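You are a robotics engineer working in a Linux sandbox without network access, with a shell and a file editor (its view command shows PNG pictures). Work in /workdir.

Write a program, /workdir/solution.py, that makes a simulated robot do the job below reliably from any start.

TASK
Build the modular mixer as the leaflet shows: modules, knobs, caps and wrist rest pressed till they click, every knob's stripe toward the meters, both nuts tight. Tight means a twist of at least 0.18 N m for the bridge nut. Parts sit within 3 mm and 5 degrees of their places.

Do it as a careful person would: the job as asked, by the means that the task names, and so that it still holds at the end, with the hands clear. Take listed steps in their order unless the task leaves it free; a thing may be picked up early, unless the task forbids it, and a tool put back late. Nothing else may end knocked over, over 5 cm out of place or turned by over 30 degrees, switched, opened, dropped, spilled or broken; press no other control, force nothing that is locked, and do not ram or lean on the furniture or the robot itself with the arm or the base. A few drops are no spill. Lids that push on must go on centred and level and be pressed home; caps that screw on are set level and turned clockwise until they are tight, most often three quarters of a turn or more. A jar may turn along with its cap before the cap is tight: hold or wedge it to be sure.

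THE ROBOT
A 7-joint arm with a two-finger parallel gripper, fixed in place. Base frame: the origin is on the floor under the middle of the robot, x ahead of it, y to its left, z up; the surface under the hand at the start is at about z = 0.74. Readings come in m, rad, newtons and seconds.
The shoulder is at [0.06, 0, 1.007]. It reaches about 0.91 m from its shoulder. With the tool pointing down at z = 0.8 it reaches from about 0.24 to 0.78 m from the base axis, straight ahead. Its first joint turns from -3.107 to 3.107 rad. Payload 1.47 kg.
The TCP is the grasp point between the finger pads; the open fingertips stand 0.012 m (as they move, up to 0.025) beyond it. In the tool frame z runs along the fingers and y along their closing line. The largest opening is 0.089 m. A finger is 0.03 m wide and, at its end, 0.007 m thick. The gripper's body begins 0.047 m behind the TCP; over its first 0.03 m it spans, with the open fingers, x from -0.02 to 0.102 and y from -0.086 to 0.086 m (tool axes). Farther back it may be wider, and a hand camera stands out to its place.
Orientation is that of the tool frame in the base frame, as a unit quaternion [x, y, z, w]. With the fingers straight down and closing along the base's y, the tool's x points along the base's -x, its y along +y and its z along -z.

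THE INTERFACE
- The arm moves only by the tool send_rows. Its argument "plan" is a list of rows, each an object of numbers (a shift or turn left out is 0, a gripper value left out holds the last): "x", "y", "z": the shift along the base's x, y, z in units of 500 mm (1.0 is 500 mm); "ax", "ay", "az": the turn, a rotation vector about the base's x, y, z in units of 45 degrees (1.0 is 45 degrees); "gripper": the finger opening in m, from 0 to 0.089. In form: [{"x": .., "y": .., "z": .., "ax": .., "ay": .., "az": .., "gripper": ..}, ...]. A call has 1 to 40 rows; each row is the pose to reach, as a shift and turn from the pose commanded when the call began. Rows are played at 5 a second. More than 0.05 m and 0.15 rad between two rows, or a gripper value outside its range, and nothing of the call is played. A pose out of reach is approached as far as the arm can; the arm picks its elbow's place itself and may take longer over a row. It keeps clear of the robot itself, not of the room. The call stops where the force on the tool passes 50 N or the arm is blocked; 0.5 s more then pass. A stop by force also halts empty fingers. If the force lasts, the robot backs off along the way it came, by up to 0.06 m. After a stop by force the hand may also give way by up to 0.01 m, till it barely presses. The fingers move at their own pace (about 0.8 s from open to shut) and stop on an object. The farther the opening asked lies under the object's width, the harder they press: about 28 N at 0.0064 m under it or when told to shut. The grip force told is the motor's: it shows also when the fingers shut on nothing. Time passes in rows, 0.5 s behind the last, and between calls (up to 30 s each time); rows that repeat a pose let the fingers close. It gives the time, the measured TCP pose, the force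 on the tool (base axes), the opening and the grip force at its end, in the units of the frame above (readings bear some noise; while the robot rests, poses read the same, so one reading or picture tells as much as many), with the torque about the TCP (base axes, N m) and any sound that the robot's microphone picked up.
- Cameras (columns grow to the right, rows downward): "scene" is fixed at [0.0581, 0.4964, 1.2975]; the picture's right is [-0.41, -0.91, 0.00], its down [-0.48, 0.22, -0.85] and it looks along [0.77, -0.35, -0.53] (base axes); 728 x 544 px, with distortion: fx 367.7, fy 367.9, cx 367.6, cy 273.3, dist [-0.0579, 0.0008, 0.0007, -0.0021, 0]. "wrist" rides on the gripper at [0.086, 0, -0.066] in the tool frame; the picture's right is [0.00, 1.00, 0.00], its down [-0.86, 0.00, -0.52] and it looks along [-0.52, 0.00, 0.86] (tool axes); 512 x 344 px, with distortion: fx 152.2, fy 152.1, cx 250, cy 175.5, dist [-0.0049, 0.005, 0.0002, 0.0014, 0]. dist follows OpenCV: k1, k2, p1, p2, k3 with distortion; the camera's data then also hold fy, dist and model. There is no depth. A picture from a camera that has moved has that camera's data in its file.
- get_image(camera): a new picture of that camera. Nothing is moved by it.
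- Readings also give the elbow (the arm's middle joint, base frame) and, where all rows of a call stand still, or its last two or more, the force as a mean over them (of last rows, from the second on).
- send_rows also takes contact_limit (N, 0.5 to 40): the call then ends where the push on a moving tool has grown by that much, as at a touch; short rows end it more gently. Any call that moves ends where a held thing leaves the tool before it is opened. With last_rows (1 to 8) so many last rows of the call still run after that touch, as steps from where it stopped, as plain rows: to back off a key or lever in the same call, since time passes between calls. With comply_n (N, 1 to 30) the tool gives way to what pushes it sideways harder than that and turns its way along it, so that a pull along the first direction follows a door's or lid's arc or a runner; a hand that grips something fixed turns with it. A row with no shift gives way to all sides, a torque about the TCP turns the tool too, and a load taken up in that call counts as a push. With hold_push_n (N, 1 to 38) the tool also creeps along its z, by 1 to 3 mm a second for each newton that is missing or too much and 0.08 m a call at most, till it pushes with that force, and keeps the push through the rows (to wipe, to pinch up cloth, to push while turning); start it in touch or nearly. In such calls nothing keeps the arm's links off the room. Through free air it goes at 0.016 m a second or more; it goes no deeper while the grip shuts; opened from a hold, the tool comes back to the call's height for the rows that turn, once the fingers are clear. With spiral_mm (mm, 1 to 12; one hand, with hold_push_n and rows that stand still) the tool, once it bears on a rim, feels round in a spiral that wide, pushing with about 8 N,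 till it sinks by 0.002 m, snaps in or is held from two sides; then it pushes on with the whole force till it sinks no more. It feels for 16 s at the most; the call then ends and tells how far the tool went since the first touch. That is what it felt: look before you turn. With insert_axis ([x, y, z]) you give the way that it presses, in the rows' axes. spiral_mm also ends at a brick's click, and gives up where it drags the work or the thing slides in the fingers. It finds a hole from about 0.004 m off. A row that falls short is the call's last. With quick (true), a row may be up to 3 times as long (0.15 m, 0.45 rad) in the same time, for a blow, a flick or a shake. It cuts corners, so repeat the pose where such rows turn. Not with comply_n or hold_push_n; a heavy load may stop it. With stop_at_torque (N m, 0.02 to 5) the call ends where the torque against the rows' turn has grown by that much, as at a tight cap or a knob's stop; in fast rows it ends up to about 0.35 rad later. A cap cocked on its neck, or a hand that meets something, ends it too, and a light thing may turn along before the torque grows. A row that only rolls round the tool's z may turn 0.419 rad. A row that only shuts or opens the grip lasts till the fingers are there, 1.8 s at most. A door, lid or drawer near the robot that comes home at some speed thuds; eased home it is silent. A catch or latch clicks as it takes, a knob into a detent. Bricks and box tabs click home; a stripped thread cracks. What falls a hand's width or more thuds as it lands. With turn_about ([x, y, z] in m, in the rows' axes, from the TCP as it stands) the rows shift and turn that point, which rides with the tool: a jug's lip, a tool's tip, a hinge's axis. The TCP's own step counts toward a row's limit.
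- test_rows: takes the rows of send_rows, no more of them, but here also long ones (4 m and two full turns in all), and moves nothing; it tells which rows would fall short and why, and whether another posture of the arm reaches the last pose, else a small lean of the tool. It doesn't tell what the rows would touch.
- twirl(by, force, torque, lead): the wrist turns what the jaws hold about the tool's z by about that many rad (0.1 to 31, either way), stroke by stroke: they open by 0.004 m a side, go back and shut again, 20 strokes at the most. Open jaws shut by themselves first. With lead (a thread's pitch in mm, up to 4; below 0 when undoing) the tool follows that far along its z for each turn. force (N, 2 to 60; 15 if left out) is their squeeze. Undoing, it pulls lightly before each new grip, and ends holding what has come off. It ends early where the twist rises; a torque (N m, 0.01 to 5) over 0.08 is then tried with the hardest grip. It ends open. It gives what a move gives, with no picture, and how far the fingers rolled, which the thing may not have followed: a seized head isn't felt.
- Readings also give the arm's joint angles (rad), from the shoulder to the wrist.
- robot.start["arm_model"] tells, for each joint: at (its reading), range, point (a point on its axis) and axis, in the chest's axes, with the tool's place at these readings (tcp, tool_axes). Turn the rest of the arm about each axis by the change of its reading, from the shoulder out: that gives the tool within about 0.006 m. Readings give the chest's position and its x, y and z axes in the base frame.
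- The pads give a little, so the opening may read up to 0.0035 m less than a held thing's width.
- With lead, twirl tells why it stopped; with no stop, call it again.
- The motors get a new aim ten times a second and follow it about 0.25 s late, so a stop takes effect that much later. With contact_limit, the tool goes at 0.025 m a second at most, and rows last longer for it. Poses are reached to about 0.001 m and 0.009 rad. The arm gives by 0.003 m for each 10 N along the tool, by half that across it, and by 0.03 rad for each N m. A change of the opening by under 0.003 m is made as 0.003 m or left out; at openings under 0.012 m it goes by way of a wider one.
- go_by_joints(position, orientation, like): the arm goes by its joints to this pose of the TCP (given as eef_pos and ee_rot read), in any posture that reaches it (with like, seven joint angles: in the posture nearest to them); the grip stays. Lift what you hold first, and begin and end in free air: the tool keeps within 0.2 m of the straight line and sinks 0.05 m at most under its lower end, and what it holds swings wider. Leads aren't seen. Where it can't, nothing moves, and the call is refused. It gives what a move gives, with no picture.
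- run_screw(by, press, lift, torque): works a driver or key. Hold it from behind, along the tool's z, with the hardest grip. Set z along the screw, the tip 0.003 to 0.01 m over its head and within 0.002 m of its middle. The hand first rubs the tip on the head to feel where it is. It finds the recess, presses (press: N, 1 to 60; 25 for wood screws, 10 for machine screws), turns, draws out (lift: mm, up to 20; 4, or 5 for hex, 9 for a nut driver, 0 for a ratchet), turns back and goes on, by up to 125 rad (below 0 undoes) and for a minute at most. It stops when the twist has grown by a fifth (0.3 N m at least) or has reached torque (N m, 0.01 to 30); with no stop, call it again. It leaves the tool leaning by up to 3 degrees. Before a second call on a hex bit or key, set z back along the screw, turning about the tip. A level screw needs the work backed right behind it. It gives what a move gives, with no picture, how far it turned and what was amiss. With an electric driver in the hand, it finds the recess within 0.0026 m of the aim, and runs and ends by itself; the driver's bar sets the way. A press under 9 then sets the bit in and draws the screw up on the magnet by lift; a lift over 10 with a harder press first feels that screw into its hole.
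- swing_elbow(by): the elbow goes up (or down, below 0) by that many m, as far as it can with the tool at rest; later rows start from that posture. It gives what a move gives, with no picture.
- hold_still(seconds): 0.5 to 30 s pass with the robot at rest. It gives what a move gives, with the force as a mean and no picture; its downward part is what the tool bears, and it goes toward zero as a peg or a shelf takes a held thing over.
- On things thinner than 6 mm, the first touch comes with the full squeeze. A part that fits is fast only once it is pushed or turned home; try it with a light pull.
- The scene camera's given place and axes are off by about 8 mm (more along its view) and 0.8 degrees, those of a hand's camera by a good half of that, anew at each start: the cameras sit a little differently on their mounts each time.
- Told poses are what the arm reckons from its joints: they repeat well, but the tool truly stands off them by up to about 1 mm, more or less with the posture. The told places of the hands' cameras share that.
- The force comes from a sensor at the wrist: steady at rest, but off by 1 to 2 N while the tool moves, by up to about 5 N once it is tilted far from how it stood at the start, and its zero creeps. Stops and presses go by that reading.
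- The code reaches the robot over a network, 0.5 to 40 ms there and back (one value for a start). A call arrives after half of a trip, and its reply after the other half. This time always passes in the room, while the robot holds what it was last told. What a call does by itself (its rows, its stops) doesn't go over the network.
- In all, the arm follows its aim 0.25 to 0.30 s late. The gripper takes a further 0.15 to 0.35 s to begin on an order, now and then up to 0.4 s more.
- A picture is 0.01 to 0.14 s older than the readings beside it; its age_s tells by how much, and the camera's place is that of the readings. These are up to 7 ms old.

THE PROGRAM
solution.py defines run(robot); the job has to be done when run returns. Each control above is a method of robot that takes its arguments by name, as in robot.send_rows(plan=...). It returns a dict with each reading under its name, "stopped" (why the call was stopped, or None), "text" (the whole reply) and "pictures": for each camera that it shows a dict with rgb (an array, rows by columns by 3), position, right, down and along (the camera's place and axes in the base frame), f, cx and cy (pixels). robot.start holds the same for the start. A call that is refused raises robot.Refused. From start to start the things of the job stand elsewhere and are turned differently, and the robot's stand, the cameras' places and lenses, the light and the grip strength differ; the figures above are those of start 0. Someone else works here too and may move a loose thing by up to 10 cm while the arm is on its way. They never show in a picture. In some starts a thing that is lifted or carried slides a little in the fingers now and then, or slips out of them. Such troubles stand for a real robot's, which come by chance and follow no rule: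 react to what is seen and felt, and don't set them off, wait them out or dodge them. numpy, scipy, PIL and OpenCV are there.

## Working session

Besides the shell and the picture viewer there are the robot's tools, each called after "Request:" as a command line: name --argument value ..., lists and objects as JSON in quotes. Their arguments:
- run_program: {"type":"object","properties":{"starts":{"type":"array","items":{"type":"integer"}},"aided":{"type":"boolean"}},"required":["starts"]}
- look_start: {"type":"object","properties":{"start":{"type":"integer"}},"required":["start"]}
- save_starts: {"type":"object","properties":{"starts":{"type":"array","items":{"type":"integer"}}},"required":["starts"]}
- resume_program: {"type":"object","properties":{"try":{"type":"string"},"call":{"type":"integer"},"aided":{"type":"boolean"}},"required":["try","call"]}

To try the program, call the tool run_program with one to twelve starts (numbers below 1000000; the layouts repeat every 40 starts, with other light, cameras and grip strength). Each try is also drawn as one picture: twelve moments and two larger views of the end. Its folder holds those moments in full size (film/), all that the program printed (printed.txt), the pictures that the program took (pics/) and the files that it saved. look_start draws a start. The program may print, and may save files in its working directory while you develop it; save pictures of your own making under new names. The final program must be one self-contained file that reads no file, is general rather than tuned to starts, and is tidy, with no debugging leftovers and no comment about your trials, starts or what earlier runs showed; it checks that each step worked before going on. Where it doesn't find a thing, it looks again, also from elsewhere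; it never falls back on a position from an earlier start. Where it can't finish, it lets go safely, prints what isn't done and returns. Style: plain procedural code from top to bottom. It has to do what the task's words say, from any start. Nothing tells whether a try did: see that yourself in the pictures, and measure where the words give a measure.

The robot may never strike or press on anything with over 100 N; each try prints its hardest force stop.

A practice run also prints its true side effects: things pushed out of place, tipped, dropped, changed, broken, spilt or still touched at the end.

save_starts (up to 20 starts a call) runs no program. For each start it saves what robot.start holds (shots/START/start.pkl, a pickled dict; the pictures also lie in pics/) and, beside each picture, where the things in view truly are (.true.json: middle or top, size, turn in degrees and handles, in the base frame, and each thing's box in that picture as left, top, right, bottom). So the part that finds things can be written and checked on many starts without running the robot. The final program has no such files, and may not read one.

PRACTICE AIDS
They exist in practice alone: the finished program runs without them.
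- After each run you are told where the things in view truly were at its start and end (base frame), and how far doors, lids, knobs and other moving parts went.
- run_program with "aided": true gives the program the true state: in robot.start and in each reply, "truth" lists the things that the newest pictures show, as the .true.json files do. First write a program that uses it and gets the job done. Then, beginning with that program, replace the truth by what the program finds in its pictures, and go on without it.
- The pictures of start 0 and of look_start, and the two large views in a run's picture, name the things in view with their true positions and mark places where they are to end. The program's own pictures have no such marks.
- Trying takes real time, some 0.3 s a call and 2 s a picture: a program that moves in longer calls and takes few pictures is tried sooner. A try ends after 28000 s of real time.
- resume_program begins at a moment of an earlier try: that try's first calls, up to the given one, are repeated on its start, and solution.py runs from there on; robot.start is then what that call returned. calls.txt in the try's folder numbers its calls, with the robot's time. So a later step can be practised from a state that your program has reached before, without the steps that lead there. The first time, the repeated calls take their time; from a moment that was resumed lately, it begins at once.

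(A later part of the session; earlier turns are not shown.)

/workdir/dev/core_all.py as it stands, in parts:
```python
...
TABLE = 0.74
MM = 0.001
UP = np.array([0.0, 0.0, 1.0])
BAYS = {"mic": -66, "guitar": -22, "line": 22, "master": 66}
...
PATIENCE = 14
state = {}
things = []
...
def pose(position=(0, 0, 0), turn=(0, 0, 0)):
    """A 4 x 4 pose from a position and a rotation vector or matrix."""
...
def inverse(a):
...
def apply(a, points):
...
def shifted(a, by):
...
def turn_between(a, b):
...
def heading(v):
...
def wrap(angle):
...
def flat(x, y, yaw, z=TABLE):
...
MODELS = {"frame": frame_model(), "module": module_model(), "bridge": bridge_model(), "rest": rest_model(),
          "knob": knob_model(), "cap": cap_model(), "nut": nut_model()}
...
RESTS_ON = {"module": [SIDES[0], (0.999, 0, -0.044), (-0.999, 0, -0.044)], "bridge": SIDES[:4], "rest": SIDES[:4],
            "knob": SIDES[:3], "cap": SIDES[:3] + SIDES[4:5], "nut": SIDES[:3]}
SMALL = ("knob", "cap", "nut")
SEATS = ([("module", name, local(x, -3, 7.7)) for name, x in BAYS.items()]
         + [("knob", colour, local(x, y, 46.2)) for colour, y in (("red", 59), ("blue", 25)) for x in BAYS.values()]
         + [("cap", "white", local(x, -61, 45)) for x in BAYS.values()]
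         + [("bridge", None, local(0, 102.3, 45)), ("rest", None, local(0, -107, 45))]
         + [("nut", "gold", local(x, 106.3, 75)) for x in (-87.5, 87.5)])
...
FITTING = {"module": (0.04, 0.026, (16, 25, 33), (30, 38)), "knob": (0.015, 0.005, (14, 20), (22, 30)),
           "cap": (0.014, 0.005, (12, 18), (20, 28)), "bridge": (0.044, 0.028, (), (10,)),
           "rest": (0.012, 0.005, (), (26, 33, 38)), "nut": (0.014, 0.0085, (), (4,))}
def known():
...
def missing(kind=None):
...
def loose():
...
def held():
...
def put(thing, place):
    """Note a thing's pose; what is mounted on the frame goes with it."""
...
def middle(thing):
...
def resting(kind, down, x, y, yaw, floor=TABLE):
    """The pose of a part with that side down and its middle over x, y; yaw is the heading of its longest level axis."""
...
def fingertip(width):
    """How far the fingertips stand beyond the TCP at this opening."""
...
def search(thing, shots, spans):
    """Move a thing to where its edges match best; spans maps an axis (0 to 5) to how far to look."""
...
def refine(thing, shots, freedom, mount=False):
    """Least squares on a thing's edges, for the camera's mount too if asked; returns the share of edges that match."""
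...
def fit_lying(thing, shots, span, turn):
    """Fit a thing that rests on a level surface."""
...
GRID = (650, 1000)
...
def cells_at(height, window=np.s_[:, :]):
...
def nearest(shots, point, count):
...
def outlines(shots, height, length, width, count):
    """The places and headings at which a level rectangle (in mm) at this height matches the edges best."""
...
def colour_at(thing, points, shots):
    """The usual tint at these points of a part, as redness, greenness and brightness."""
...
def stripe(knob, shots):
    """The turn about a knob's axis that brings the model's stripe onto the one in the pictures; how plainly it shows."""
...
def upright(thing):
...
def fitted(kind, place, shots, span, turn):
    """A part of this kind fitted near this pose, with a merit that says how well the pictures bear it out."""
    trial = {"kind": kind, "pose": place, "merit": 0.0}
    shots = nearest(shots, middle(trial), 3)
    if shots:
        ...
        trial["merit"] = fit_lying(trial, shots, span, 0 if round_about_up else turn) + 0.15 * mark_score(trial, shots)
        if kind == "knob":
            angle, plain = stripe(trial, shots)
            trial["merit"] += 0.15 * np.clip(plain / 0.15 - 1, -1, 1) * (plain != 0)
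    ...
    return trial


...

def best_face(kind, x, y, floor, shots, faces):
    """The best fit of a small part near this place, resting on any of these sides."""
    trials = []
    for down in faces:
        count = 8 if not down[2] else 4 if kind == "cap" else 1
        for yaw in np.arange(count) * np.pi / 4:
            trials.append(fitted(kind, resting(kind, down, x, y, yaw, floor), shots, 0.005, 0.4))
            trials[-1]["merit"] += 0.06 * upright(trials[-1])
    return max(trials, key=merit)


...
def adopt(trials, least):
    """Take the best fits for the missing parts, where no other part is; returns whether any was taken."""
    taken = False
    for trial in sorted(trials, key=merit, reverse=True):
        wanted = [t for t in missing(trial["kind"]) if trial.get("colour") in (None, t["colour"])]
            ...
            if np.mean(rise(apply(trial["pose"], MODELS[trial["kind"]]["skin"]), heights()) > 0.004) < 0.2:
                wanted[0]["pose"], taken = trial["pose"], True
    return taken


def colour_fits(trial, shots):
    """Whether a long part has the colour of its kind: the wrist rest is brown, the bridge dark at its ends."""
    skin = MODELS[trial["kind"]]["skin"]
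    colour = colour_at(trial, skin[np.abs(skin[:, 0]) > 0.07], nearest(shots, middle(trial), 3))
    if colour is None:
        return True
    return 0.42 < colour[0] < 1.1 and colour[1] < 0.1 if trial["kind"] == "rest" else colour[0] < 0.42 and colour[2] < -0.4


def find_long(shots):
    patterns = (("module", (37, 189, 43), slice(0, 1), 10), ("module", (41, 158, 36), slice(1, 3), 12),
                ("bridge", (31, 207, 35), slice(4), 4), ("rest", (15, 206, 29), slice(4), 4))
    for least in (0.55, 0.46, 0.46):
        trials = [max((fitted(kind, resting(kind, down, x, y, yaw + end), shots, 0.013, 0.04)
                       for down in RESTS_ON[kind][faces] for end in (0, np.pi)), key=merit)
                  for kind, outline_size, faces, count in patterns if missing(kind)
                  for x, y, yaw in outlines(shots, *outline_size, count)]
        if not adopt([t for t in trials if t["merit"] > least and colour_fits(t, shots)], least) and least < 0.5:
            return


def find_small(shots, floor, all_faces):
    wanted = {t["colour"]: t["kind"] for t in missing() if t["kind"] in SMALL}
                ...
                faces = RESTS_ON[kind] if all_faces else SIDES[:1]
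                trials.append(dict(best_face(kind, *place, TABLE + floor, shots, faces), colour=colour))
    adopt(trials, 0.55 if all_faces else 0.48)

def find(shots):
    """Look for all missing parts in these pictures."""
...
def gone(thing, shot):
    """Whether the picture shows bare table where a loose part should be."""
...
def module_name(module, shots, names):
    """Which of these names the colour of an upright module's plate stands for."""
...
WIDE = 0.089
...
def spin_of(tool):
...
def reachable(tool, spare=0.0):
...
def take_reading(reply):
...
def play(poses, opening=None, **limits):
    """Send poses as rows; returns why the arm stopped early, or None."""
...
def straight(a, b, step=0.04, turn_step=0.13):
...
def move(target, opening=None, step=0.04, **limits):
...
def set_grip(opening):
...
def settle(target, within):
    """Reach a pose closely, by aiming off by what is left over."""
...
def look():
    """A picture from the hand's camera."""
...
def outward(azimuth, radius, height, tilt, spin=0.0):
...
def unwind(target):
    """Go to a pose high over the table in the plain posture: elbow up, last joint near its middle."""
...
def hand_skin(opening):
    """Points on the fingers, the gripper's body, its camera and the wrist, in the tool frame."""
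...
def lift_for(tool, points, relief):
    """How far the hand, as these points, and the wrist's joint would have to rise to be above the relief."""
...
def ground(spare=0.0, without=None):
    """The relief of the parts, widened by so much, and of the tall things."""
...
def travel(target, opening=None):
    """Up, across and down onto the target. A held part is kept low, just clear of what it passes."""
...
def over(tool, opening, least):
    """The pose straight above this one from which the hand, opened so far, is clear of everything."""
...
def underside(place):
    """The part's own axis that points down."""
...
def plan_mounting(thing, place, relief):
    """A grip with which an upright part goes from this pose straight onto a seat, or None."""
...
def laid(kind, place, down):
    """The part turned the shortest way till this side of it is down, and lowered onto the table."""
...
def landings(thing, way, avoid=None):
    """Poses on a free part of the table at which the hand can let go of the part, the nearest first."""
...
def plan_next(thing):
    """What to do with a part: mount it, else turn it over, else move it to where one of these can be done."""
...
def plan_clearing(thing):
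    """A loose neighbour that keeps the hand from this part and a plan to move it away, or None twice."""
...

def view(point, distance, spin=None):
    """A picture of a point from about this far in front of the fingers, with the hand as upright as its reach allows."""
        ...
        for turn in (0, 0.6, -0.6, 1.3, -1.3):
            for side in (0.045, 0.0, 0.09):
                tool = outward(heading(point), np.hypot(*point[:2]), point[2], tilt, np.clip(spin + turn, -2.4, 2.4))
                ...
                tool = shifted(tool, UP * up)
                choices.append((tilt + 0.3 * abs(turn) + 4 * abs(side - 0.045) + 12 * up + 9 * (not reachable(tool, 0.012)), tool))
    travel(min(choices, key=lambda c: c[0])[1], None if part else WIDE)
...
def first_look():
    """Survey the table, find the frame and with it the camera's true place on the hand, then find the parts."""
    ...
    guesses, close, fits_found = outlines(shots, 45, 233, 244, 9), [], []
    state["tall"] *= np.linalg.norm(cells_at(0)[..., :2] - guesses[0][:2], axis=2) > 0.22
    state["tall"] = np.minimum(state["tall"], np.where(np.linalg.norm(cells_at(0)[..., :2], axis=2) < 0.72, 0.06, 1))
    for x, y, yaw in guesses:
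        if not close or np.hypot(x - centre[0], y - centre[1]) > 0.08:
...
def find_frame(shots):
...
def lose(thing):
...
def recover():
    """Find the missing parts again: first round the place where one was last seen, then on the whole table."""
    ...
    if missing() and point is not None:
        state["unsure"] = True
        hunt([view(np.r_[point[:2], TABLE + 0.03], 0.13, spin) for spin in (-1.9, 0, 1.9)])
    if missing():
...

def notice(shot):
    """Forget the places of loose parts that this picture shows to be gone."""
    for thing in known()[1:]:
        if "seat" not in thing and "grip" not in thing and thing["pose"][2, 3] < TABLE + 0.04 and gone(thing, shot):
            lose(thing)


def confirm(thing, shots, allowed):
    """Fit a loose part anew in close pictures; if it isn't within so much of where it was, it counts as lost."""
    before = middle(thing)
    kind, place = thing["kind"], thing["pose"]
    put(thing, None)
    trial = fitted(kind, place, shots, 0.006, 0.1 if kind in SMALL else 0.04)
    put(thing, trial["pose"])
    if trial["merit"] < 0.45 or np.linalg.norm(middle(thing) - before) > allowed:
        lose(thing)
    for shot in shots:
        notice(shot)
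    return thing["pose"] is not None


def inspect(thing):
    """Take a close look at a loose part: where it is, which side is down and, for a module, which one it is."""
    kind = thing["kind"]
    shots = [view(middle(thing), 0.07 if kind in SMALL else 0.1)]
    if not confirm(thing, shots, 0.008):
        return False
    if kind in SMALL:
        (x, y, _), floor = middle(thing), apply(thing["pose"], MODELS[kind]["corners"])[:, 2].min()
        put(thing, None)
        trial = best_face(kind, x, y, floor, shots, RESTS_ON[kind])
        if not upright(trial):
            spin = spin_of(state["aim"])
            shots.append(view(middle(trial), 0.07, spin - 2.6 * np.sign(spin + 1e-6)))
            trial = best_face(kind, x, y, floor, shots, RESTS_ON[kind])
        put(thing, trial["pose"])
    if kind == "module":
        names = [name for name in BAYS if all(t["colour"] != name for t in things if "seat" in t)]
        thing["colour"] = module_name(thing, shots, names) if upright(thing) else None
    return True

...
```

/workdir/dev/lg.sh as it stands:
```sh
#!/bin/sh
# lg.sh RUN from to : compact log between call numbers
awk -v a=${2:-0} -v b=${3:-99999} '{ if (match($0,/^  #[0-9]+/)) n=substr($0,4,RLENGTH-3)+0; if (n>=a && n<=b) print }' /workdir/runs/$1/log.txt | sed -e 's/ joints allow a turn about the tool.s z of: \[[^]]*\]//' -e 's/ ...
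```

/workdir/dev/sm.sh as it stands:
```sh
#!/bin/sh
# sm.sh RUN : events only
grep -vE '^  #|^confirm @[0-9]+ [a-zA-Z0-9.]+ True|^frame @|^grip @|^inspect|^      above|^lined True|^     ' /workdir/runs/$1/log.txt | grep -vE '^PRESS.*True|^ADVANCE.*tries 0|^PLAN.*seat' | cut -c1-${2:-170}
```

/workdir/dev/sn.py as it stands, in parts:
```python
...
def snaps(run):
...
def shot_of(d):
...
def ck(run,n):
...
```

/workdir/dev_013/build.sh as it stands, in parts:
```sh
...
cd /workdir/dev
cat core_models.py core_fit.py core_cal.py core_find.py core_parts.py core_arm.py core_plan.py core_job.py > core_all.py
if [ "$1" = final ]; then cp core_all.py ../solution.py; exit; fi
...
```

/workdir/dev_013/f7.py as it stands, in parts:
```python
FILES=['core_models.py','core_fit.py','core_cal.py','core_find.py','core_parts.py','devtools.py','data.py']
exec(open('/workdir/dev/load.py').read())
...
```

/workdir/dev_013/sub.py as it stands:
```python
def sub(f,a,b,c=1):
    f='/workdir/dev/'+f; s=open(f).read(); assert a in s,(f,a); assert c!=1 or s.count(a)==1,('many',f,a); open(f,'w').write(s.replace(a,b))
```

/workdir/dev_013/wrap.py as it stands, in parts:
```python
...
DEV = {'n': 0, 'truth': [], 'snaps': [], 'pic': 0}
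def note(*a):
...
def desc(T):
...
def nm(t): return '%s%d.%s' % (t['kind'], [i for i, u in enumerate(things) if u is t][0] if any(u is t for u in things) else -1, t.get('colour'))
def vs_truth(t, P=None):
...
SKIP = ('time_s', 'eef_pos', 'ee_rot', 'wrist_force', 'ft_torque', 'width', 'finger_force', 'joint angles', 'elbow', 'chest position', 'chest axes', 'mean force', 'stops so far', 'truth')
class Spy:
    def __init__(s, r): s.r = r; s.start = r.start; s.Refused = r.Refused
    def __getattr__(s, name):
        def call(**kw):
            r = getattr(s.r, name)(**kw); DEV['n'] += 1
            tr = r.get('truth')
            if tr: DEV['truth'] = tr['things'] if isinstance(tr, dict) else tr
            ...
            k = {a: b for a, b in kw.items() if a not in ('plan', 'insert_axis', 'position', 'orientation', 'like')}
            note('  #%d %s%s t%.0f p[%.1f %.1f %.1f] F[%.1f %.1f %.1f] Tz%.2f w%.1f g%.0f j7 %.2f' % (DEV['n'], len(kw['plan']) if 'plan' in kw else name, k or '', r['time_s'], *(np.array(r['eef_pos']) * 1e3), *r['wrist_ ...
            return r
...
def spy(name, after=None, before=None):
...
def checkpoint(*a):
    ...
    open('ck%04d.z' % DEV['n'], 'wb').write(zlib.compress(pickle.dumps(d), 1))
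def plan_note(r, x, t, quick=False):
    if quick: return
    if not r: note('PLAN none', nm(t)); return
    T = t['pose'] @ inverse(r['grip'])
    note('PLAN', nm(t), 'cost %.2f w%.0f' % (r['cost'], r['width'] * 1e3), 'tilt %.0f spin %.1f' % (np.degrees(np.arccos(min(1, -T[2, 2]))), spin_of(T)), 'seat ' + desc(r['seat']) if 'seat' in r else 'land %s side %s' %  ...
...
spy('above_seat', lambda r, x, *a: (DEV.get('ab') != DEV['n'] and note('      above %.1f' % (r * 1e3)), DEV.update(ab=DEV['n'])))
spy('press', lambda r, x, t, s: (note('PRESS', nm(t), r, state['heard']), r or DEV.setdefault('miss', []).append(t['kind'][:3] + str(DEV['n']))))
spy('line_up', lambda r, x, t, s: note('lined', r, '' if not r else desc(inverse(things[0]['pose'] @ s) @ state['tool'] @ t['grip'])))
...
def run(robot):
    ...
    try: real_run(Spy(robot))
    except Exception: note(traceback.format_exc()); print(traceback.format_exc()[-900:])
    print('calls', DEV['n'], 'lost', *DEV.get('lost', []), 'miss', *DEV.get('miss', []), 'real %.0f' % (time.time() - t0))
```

```bash
cd /workdir && cat > /tmp/ed2.py <<'EOF'
exec(open('/workdir/dev/sub.py').read())
sub('core_parts.py','''        if kind == "knob":
            angle, plain = stripe(trial, shots)''','''        trial["merit"] += 0.15 * (kind == "module")
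        if kind == "knob":
            angle, plain = stripe(trial, shots)''')
s=open('/workdir/dev/core_parts.py').read()
a=s.index('def colour_fits('); b=s.index('def find_small(')
s=s[:a]+'''def colour_fits(trial, shots):
    """Whether a long part has the colour of its kind: the wrist rest is brown, the bridge dark at its ends."""
    shape = MODELS[trial["kind"]]
    ends = np.outer([-98, -94, -80, -75, 75, 80, 94, 98], (MM, 0, 0)) + shape["middle"] - underside(trial["pose"]) * shape["half"]
    colour = None if trial["kind"] == "module" else colour_at(trial, ends, nearest(shots, middle(trial), 3))
    if colour is None:
        return True
    return 0.38 < colour[0] < 1.2 and colour[1] < 0.1 if trial["kind"] == "rest" else colour[0] < 0.45 and colour[2] < -0.4


def find_long(shots):
    patterns = (("module", (37, 189, 43), slice(0, 1), 10), ("module", (41, 158, 36), slice(1, 3), 12),
                ("bridge", (31, 207, 35), slice(4), 4), ("rest", (15, 206, 29), slice(4), 4))
    for least in (0.7, 0.61, 0.55):
        trials = [max((fitted(kind, resting(kind, down, x, y, yaw + end), shots, 0.013, 0.04)
                       for down in RESTS_ON[kind][faces] for end in (0, np.pi)), key=merit)
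                  for kind, outline_size, faces, count in patterns if missing(kind)
                  for x, y, yaw in outlines(shots, *outline_size, count)]
        adopt([t for t in trials if t["merit"] > least and colour_fits(t, shots)], least)


'''+s[b:]
s=s.replace('''    """Take the best fits for the missing parts, where no other part is; returns whether any was taken."""
    taken = False
''','''    """Take the best fits for the missing parts, where no other part is."""
''').replace('''                wanted[0]["pose"], taken = trial["pose"], True
    return taken
''','''                wanted[0]["pose"] = trial["pose"]
''')
open('/workdir/dev/core_parts.py','w').write(s)

s=open('/workdir/dev/core_job.py').read()
s=s.replace('def view(point, distance, spin=None):','def view(point, distance, spin=None, aside=0.045):').replace('for side in (0.045, 0.0, 0.09):','for side in (aside, aside - 0.045, aside + 0.045):').replace('4 * abs(side - 0.045)','4 * abs(side - aside)')
s=s.replace('''    state["tall"] *= np.linalg.norm(cells_at(0)[..., :2] - guesses[0][:2], axis=2) > 0.22
    state["tall"] = np.minimum(state["tall"], np.where(np.linalg.norm(cells_at(0)[..., :2], axis=2) < 0.72, 0.06, 1))
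''','''    among_parts = [np.linalg.norm(cells_at(0)[..., :2] - at, axis=2) < size for at, size in ((0, 0.72), (guesses[0][:2], 0.22))]
    state["tall"][np.any(among_parts, 0) & (state["tall"] > 0.07)] = 0.07
''')
s=s.replace('''        state["unsure"] = True
''','')
a=s.index('def notice(')
s=s[:a]+'''def notice(shot):
    """Forget the places of loose parts that this picture shows to be gone."""
    for thing in loose():
        if thing["pose"][2, 3] < TABLE + 0.04 and gone(thing, shot):
            place, thing["pose"] = thing["pose"], None
            there = thing["kind"] not in ("bridge", "rest") and fitted(thing["kind"], place, [shot], 0.002, 0.02)["merit"] > 0.55
            thing["pose"] = place
            if not there:
                lose(thing)


def confirm(thing, shots, allowed):
    """Fit a loose part anew in close pictures; if it isn't within so much of where it was, it counts as lost."""
    before = middle(thing)
    kind, place = thing["kind"], thing["pose"]
    put(thing, None)
    trial = fitted(kind, place, shots, 0.006, 0.1 if kind in SMALL else 0.04)
    put(thing, trial["pose"])
    if trial["merit"] < 0.45 or np.linalg.norm(middle(thing) - before) > allowed:
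        lose(thing)
    for shot in shots:
        notice(shot)
    return thing["pose"] is not None


def from_both_sides(point, distance, shots):
    """These pictures and one more, with the hand turned the other way."""
    spin = spin_of(state["aim"])
    return shots + [view(point, distance, spin - 2.6 * np.sign(spin + 1e-6))]


def inspect(thing):
    """Take a close look at a loose part: where it is, which side is down and, for a module, which one it is."""
    kind, place, centre = thing["kind"], thing["pose"], middle(thing)
    distance, floor = 0.07 if kind in SMALL else 0.1, apply(place, MODELS[kind]["corners"])[:, 2].min()
    shots = [view(centre, distance)]
    if kind != "module":
        put(thing, None)
        trial = best_face(kind, place, floor, shots, RESTS_ON[kind])
        if not upright(trial) or trial["merit"] < 0.7 or kind == "rest":
            shots = from_both_sides(centre, distance, shots)
            trial = best_face(kind, place, floor, shots, RESTS_ON[kind])
        put(thing, trial["pose"])
    if not confirm(thing, shots, 0.008):
        return False
    if kind == "module":
        names = [name for name in BAYS if all(t["colour"] != name for t in things if "seat" in t)]
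        thing["colour"] = module_name(thing, shots, names) if upright(thing) else None
    return True


def see_grip(thing, shot):
    """Measure how a part sits in the fingers: off to one side, or else slid down between them."""
    small, start, fits_found = thing["kind"] in SMALL, thing["grip"], []
    for spans, freedom in (({0: 0.003, 1: 0.0025}, (0.003, 0.002, 0.0007)), ({2: 0.009, 1: 0.0025}, (0.0007, 0.002, 0.003))):
        thing["grip"] = start
        search(thing, [shot], {**spans, 4: 0.1 if small else 0.06})
        match = refine(thing, [shot], (*freedom, 0.02, 0.05, 0.02))
        off = (thing["grip"] - start)[:3, :3] @ MODELS[thing["kind"]]["middle"] + (thing["grip"] - start)[:3, 3]
        fits_found.append((match - 40 * max(abs(off[0]) - 0.002, 0) - 0.06 * (2 in spans) - 40 * max(-off[2] - 0.002, 0), thing["grip"]))
    match, thing["grip"] = max(fits_found, key=lambda f: f[0])
    if thing["kind"] == "knob":
        angle, plain = stripe(thing, [shot])
        if plain > 0.15:
            thing["grip"] = thing["grip"] @ pose(turn=UP * angle)
    return match


# ---------------------------------------------------------------- handling

def still_held(thing):
    """Whether the part is still between the fingers; if it isn't, the hand opens and the part counts as lost."""
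    if "grip" not in thing:
        return False
    thing["pose"] = state["tool"] @ thing["grip"]
    if state["reply"]["finger_force"] > 10 and abs(state["width"] - thing["width"]) < 0.005:
        return True
    del thing["grip"]
    lose(thing)
    set_grip(max(thing["width"], state["width"]) + 0.008)
    move(shifted(state["aim"], UP * 0.05))
    return False


def pick(thing, plan):
    """Look once more from just above, then go down and pinch the part. Returns whether it is held."""
    opening = plan["opening"]
    wide = min(opening + 0.035, WIDE)
    if travel(over(thing["pose"] @ plan["reach"], wide, 0.035), wide) or not confirm(thing, [look()], 0.004) or missing():
        return False
    tool = thing["pose"] @ plan["reach"]
    if min(lift_for(tool, hand_skin(opening), ground(without=other)) for other in (None, thing)) > 0.0005:
        return False
    start = over(tool, opening, 0.015)
    move(shifted(tool, UP * max(state["aim"][2, 3] - tool[2, 3], 0.015)), opening)
    stopped = settle(start, 0.001) or move(shifted(state["aim"], tool[:3, 3] - start[:3, 3]), step=0.005, contact_limit=6)
    if stopped and state["tool"][2, 3] - tool[2, 3] > 0.003:
        move(start)
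        return False
    set_grip(0.0)
    short = apply(inverse(state["tool"]), tool[:3, 3]) * (1, 0, 1)
    thing.update(grip=shifted(plan["grip"], short), width=plan["width"], origin=thing["pose"])
    return still_held(thing)


def let_go(thing):
    """Open the fingers a little and draw back along them."""
    thing["pose"] = state["tool"] @ thing.pop("grip")
    set_grip(state["width"] + 0.009)
    back = state["aim"] if abs(state["aim"][2, 1]) < 0.3 else state["aim"] @ pose((0, 0, -0.025))
    play(straight(state["aim"], back, 0.006) + straight(back, shifted(back, UP * 0.04), 0.015))


def put_down(thing, landing, side):
    """Carry the held part to this pose on the table and let go of it there; it will come to rest on that side."""
    tool = landing @ inverse(thing["grip"])
    tool = shifted(tool, UP * max(-0.004, TABLE + 0.001 - apply(tool, hand_skin(state["width"] + 0.009))[:, 2].min()))
    travel(shifted(tool, UP * 0.02))
    if still_held(thing):
        move(tool, step=0.002, contact_limit=3)
    if still_held(thing):
        let_go(thing)
        put(thing, laid(thing["kind"], thing["pose"], side))


def put_aside(thing):
    """Put the held part down on the nearest free place, or else where it came from."""
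    side = underside(thing["pose"])
    put_down(thing, next(landings(thing, dict(thing, lean=side)), thing["origin"]), side)


def above_seat(thing, seat):
    return (state["tool"] @ thing["grip"] - things[0]["pose"] @ seat)[2, 3]


def see_frame(shot):
    """Fit the frame anew in this picture. Returns whether it is where it was; if not, it is looked for."""
    frame = things[0]
    before = middle(frame)
    if fit_lying(frame, [shot], 0.003, 0.01) > 0.4 and np.linalg.norm(middle(frame) - before) < 0.004:
        return True
    lose(frame)
    find_frame([shot])
    if frame["pose"] is None:
        recover()
    if frame["pose"] is None:
        raise RuntimeError("the frame isn't found")
    return False


def line_up(thing, seat):
    """Bring the held part just above its seat, measuring both in one picture. Returns whether it is there."""
    frame, clear = things[0], FITTING[thing["kind"]][0]
    for _ in range(4):
        hover = shifted(frame["pose"] @ seat, UP * (clear + 0.008)) @ inverse(thing["grip"])
        if np.linalg.norm(hover[:3, 3] - state["aim"][:3, 3]) > 0.02:
            travel(hover)
        else:
            move(hover, step=0.01)
        if not still_held(thing):
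            return False
        shot = look()
        if not see_frame(shot):
            continue
        match = see_grip(thing, shot)
        tool = frame["pose"] @ seat @ inverse(thing["grip"])
        if match < 0.3 or not reachable(tool) or lift_for(tool, hand_skin(state["width"] + 0.004), ground()) > 0.002:
            return False
        if np.linalg.norm(turn_between(tool, hover)) < 0.1 and np.linalg.norm((tool - hover)[:2, 3]) < 0.004:
            return not settle(shifted(tool, UP * clear), 0.0004) and still_held(thing)
    return False


def push(force, **more):
    play([state["aim"]] * 6, hold_push_n=force, insert_axis=[0, 0, -1], **more)


def clicked():
    return "snap" in state["heard"]


def feed_in(thing, seat):
    """Lower the held part into its seat, feeling for the way in if it stands on a rim. Returns whether it went in."""
    clear, inside = FITTING[thing["kind"]][:2]
    move(shifted(state["aim"], -UP * (clear + 0.002)), step=0.002, contact_limit=3)
    before, spirals = np.inf, 0
    while still_held(thing) and above_seat(thing, seat) > (0.002 if thing["kind"] == "bridge" else inside) and not clicked():
        stuck, before = before - above_seat(thing, seat) < 0.0015, above_seat(thing, seat)
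        if stuck and (spirals == 2 or before < inside):
            break
        push(8, **({"spiral_mm": 3 + spirals} if stuck else {}))
        spirals += stuck
    return clicked() or "grip" in thing and above_seat(thing, seat) < inside


def tamp(thing, seat, along, forces):
    """Press on a part in its seat with the shut fingertips, harder and harder till it clicks.
    Returns how far it then stands above its seat."""
    top = apply(things[0]["pose"] @ seat, np.array([along, -0.003 * (thing["kind"] == "module"), 2 * MODELS[thing["kind"]]["half"][2]]))
    tool = pose(top + UP * fingertip(0), state["aim"][:3, :3])
    height = max(state["aim"][2, 3] - tool[2, 3], FITTING[thing["kind"]][1] + 0.006)
    move(pose(np.r_[state["aim"][:2, 3], tool[2, 3] + height], tool[:3, :3]))
    move(shifted(tool, UP * height), 0.0)
    move(shifted(tool, -UP * 0.002), step=0.004, contact_limit=3)
    for force in forces:
        if not clicked():
            push(force)
    left = state["tool"][2, 3] - tool[2, 3]
    move(shifted(state["aim"], UP * 0.03))
    return left


def press_home(thing, seat):
    """Press the part home that the fingers hold in its seat, and let go of it. Returns whether it is home."""
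    in_fingers, on_top = FITTING[thing["kind"]][2:]
    for force in in_fingers:
        if not clicked() and still_held(thing):
            push(force)
    if "grip" in thing:
        let_go(thing)
    for along in (0, 0.055, -0.055) if thing["kind"] in ("bridge", "rest") else (0,):
        if clicked() or tamp(thing, seat, along, on_top) < 0.002 and thing["kind"] == "bridge":
            return True
    return clicked()


def tighten(nut, seat):
    """Screw down the nut that the fingers hold on its stud. Returns whether it came down and tight."""
    nut["pose"], reason = state["tool"] @ nut.pop("grip"), None
    for _ in range(6):
        reason = take_reading(state["robot"].twirl(by=20, force=15, torque=0.28, lead=1.0))["stopped"]
        state["aim"] = state["tool"]
        if reason:
            break
    move(shifted(state["aim"], UP * 0.03))
    return bool(reason) and ("torque" in reason or "too hard" in reason) and abs(tamp(nut, seat, 0, FITTING["nut"][3])) < 0.003


def mount(thing, seat):
    """Put the held part on its seat, or else put it aside."""
    for _ in range(3):
        state["heard"] = ""
        if not line_up(thing, seat):
            break
        if feed_in(thing, seat):
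            if tighten(thing, seat) if thing["kind"] == "nut" else press_home(thing, seat):
                thing["seat"], thing["pose"] = seat, things[0]["pose"] @ seat
            elif thing["pose"] is not None:
                lose(thing)
            return
        if "grip" not in thing:
            return
        rise_by = FITTING[thing["kind"]][0] + 0.01 - above_seat(thing, seat)
        if move(shifted(state["tool"], UP * rise_by), step=0.004, contact_limit=14) and still_held(thing):
            let_go(thing)
            lose(thing)
            return
    if still_held(thing):
        put_aside(thing)


def stripe_error(knob, shots):
    """How far a mounted knob is turned off its place."""
    place, knob["pose"] = knob["pose"], None
    trial = fitted("knob", place, shots, 0.001, 0)
    knob["pose"] = place
    return wrap(heading(trial["pose"][:, 0]) - heading(place[:, 0]))


def turn_knob(knob, by):
    """Turn a mounted knob by so much, in strokes short enough to keep the fingers off its neighbours."""
    strokes = int(abs(by) / 0.7) + 1
    tools = [knob["pose"] @ pose((0, 0, fingertip(0.019) + 0.005), np.array([[0, s, 0], [s, 0, 0], [0, 0, -1]])) for s in (1, -1)]
    tool = min(tools, key=lambda t: abs(spin_of(t)))
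    start, end = (pose(tool[:3, 3], pose(turn=UP * side * by / strokes / 2)[:3, :3] @ tool[:3, :3]) for side in (-1, 1))
    travel(shifted(start, UP * 0.025), 0.028)
    for _ in range(strokes):
        settle(shifted(start, UP * 0.018), 0.0006)
        if move(shifted(state["aim"], -UP * 0.018), step=0.005, contact_limit=6):
            break
        set_grip(0.0)
        move(pose(state["aim"][:3, 3], end[:3, :3] @ start[:3, :3].T @ state["aim"][:3, :3]))
        set_grip(0.026)
        move(shifted(state["aim"], UP * 0.018))
    move(shifted(state["aim"], UP * 0.02))


def align_knobs():
    """Look at each module's knobs from close above and turn them till their stripes point to the meters."""
    for x in BAYS.values():
        pair = [t for t in things if t["kind"] == "knob" and abs(t["seat"][0, 3] - x * MM) < MM]
        for _ in range(5):
            point = np.mean([middle(t) for t in pair], 0) + UP * 0.009
            shots = [view(point, 0.035, spin, 0.07) for spin in (-1.5, 1.5)]
            if all(see_frame(shot) for shot in shots):
                askew = [(t, error) for t in pair for error in [stripe_error(t, shots)] if abs(error) > np.radians(2.5)]
                if not askew:
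                    break
                for knob, error in askew:
                    turn_knob(knob, -error)
        else:
            print("A knob's stripe may still be off.")


def advance(thing):
    """Take one part one step on: mount it, turn it over, or move it or its neighbour so that the hand gets at it."""
    thing["tries"] += 1
    if abs(state["reply"]["joint angles"][2]) > 0.7:
        high = outward(heading(state["aim"][:3, 3]), 0.45, 1.0, 0.3)
        travel(high, WIDE)
        unwind(high)
    if not inspect(thing) or missing():
        return
    plan = plan_next(thing)
    if not plan:
        thing, plan = plan_clearing(thing)
    if plan and pick(thing, plan):
        if "seat" in plan:
            mount(thing, plan["seat"])
        else:
            put_down(thing, plan["landing"], plan["side"])


def effort(thing):
    """A guess at how hard it is to mount this part next."""
    direct = plan_mounting(thing, thing["pose"], ground())
    return 0.3 * thing["tries"] + (not direct) + 0.5 * (not upright(thing)) + np.linalg.norm(middle(thing) - middle(things[0]))


def build():
    first_look()
    for kind in ("module", "knob", "cap", "bridge", "rest", "nut"):
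        while left := [t for t in things if t["kind"] == kind and "seat" not in t]:
            if max(t["tries"] for t in left + things[:1]) >= PATIENCE:
                raise RuntimeError("a %s can't be found or mounted" % kind)
            if missing():
                recover()
            elif things[0]["pose"] is not None:
                advance(min(left, key=effort))
        if kind == "knob":
            align_knobs()


def finish():
    """Put down what is held, take the hand away and say how things stand."""
    if held() and still_held(held()):
        put_aside(held())
    travel(outward(heading(state["aim"][:3, 3]), 0.45, 1.0, 0.3), WIDE)
    left = [" ".join(filter(None, (t["colour"], t["kind"]))) for t in things[1:] if "seat" not in t]
    print("Not mounted: " + ", ".join(left) if left else "The mixer is built.")


def run(robot):
    state.clear()
    state.update(robot=robot, bias=np.zeros(3), heard="", mount=np.eye(4), tall=np.zeros(GRID, np.float32))
    things[:] = [{"kind": kind, "colour": None if kind in ("frame", "module") else colour, "pose": None, "tries": 0}
                 for kind, colour, _ in [("frame", None, None)] + SEATS]
    take_reading(robot.start)
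    state["aim"], state["azimuth"] = state["tool"], heading(state["tool"][:3, 3])
    try:
        unwind(outward(state["azimuth"], 0.45, 1.0, 0.3))
        build()
    except (RuntimeError, robot.Refused) as reason:
        print("Stopped:", reason)
    finish()
'''
open('/workdir/dev/core_job.py','w').write(s)
sub('core_parts.py','''def best_face(kind, x, y, floor, shots, faces):
    """The best fit of a small part near this place, resting on any of these sides."""
    trials = []
    for down in faces:
        count = 8 if not down[2] else 4 if kind == "cap" else 1
        for yaw in np.arange(count) * np.pi / 4:
            trials.append(fitted(kind, resting(kind, down, x, y, yaw, floor), shots, 0.005, 0.4))
            trials[-1]["merit"] += 0.06 * upright(trials[-1])
    return max(trials, key=merit)''','''def best_face(kind, place, floor, shots, faces):
    """The best fit of a part near this pose, resting on any of these sides; a small part may be turned any way."""
    trials, (x, y, _) = [], apply(place, MODELS[kind]["middle"])
    for down in faces:
        yaws = np.arange(8 if not down[2] else 4 if kind == "cap" else 1) * np.pi / 4
        for yaw in yaws if kind in SMALL else heading(place[:, 0]) + np.array([0, np.pi]):
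            trials.append(fitted(kind, resting(kind, down, x, y, yaw, floor), shots, 0.005, 0.4 if kind in SMALL else 0.04))
            trials[-1]["merit"] += 0.06 * upright(trials[-1])
    return max(trials, key=merit)''')
sub('core_parts.py','best_face(kind, *place, TABLE + floor, shots, faces)','best_face(kind, flat(*place, 0), TABLE + floor, shots, faces)')
sub('core_job.py','pose(top + UP * fingertip(0), state["aim"][:3, :3])','pose(top + UP * fingertip(0), state["aim"][:3, :3])')
EOF
python3 /tmp/ed2.py; grep -n "np.bool\|joint angles" dev/core_all.py | head -3; python3 --version
```

```text
Python 3.13.15
```

```bash
cd /workdir && cat > /tmp/ed3.py <<'EOF'
exec(open('/workdir/dev/sub.py').read())
sub('core_job.py','''    if min(lift_for(tool, hand_skin(opening), ground(without=other)) for other in (None, thing)) > 0.0005:''','''    if lift_for(tool, hand_skin(opening), ground(without=thing)) > 0.0005:''')
sub('core_job.py','''    move(shifted(state["aim"], UP * 0.03))
    return left''','''    thing["pose"] = shifted(things[0]["pose"] @ seat, UP * left)
    move(shifted(state["aim"], UP * 0.03))
    return left''')
sub('core_job.py','''    return bool(reason) and ("torque" in reason or "too hard" in reason) and abs(tamp(nut, seat, 0, FITTING["nut"][3])) < 0.003
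''','''    left = tamp(nut, seat, 0, FITTING["nut"][3])
    if left > 0.003 or left > -0.003 and not any(word in (reason or "") for word in ("torque", "too hard")):
        raise RuntimeError("a nut doesn't come down tight")
    return left > -0.003
''')
sub('core_job.py','''            elif thing["pose"] is not None:
                lose(thing)
            return''','''            return''')
sub('core_job.py','''        while left := [t for t in things if t["kind"] == kind and "seat" not in t]:
''','''        for thing in things:
            thing["tries"] *= thing["kind"] != kind
        while left := [t for t in things if t["kind"] == kind and "seat" not in t]:
''')
sub('core_job.py','''            elif things[0]["pose"] is not None:
                advance''','''            else:
                advance''')
sub('wrap.py','''def plan_note(r, x, t, quick=False):
    if quick: return
''','''def plan_note(r, x, t):
''')
sub('wrap.py',"T = t['pose'] @ inverse(r['grip'])","T = t['pose'] @ r['reach']")
sub('wrap.py','''spy('press', lambda r, x, t, s: (note('PRESS', nm(t), r, state['heard']), r or DEV.setdefault('miss', []).append(t['kind'][:3] + str(DEV['n']))))''',
'''spy('feed_in', lambda r, x, t, s: (note('FEED', nm(t), r), r or DEV.setdefault('miss', []).append(t['kind'][:3] + str(DEV['n']))))
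spy('press_home', lambda r, x, t, s: (note('PRESS', nm(t), r, state['heard']), r or DEV.setdefault('miss', []).append('P' + t['kind'][:3] + str(DEV['n']))))
spy('tamp', lambda r, x, t, *a: note('tamp', nm(t), '%.1f' % (r * 1e3)))
spy('stripe_error', lambda r, x, t, s: note('stripe @%d' % DEV['n'], nm(t), '%.1f' % np.degrees(r), vs_truth(t)))
spy('turn_knob', None, lambda t, by: note('TURN', nm(t), '%.1f' % np.degrees(by)))
spy('align_knobs', None, lambda: checkpoint())
spy('plan_clearing', lambda r, x, t: note('CLEAR', r[0] and nm(r[0])))''')
sub('wrap.py','''            r = getattr(s.r, name)(**kw); DEV['n'] += 1
''','''            if DEV['n'] > DEV.get('cap', 1000): raise Capped()
            r = getattr(s.r, name)(**kw); DEV['n'] += 1
''')
sub('wrap.py','class Spy:','class Capped(Exception): pass\nclass Spy:')
sub('wrap.py',"g%.0f j7 %.2f' %","g%.0f j7 %.2f j3 %.1f' %")
sub('wrap.py',"r['joint angles'][6])","r['joint angles'][6], r['joint angles'][2])")
sub('wrap.py','''    except Exception: note(traceback.format_exc()); print(traceback.format_exc()[-900:])
    print('calls', DEV['n'], 'lost', *DEV.get('lost', []), 'miss', *DEV.get('miss', []), 'real %.0f' % (time.time() - t0))''','''    except Capped: note('CAPPED'); print('CAPPED')
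    except Exception: note(traceback.format_exc()); print(traceback.format_exc()[-500:])
    print('calls', DEV['n'], 'lost', *DEV.get('lost', [])[:5], 'miss', *DEV.get('miss', [])[:5])''')
s=open('/workdir/dev/lg.sh').read().replace('s/ j7 [-0-9.]*//','s/ j7 [-0-9.]* j3 [-0-9.]*//; s/ j7 [-0-9.]*//'); open('/workdir/dev/lg.sh','w').write(s)
s=open('/workdir/dev/sm.sh').read().replace("^lined True","^lined True|^FEED.*True|^stripe|^tamp"); open('/workdir/dev/sm.sh','w').write(s)
EOF
python3 /tmp/ed3.py; sh dev/build.sh dev; python3 -m pyflakes dev/core_all.py 2>&1 | head; export OMP_NUM_THREADS=1; cat > dev/f12.py <<'EOF'
exec(open('/workdir/dev/sn.py').read())
for run in sys.argv[1:]:
    f=ck(run,0); n=int(f[-6:-2]); S=snaps(run); shots=[shot_of(S[k]) for k in sorted(S) if k<=n]; old=[t['pose'] for t in things]
    for t in things[1:]: t['pose']=None; t['tries']=0
    t0=time.time(); find(shots)
    tr=S[max(k for k in S if k<=n)]['truth']
    bad=[(t['kind'],desc(t['pose'])) for t in known() if not any(p is not None and np.linalg.norm(p[:3,3]-t['pose'][:3,3])<0.004 and p[:3,2]@t['pose'][:3,2]>0.9 for p in old)]
    print(run,'missing',[t['kind'] for t in missing()],'new',bad,'%.0fs'%(time.time()-t0))
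EOF
python3 dev/f12.py 014_start63 014_start9 014_start0 014_start35
```

```text
python3.13: No module named pyflakes
014_start63 missing [] new [('module', '(517.2 464.6 759.9 | 134.5 -87.5 -0.0)'), ('rest', '(268.9 308.4 740.0 | -74.0 -0.0 -0.0)')] 50s
014_start9 missing [] new [] 39s
014_start0 missing [] new [] 39s
014_start35 missing [] new [] 29s
```

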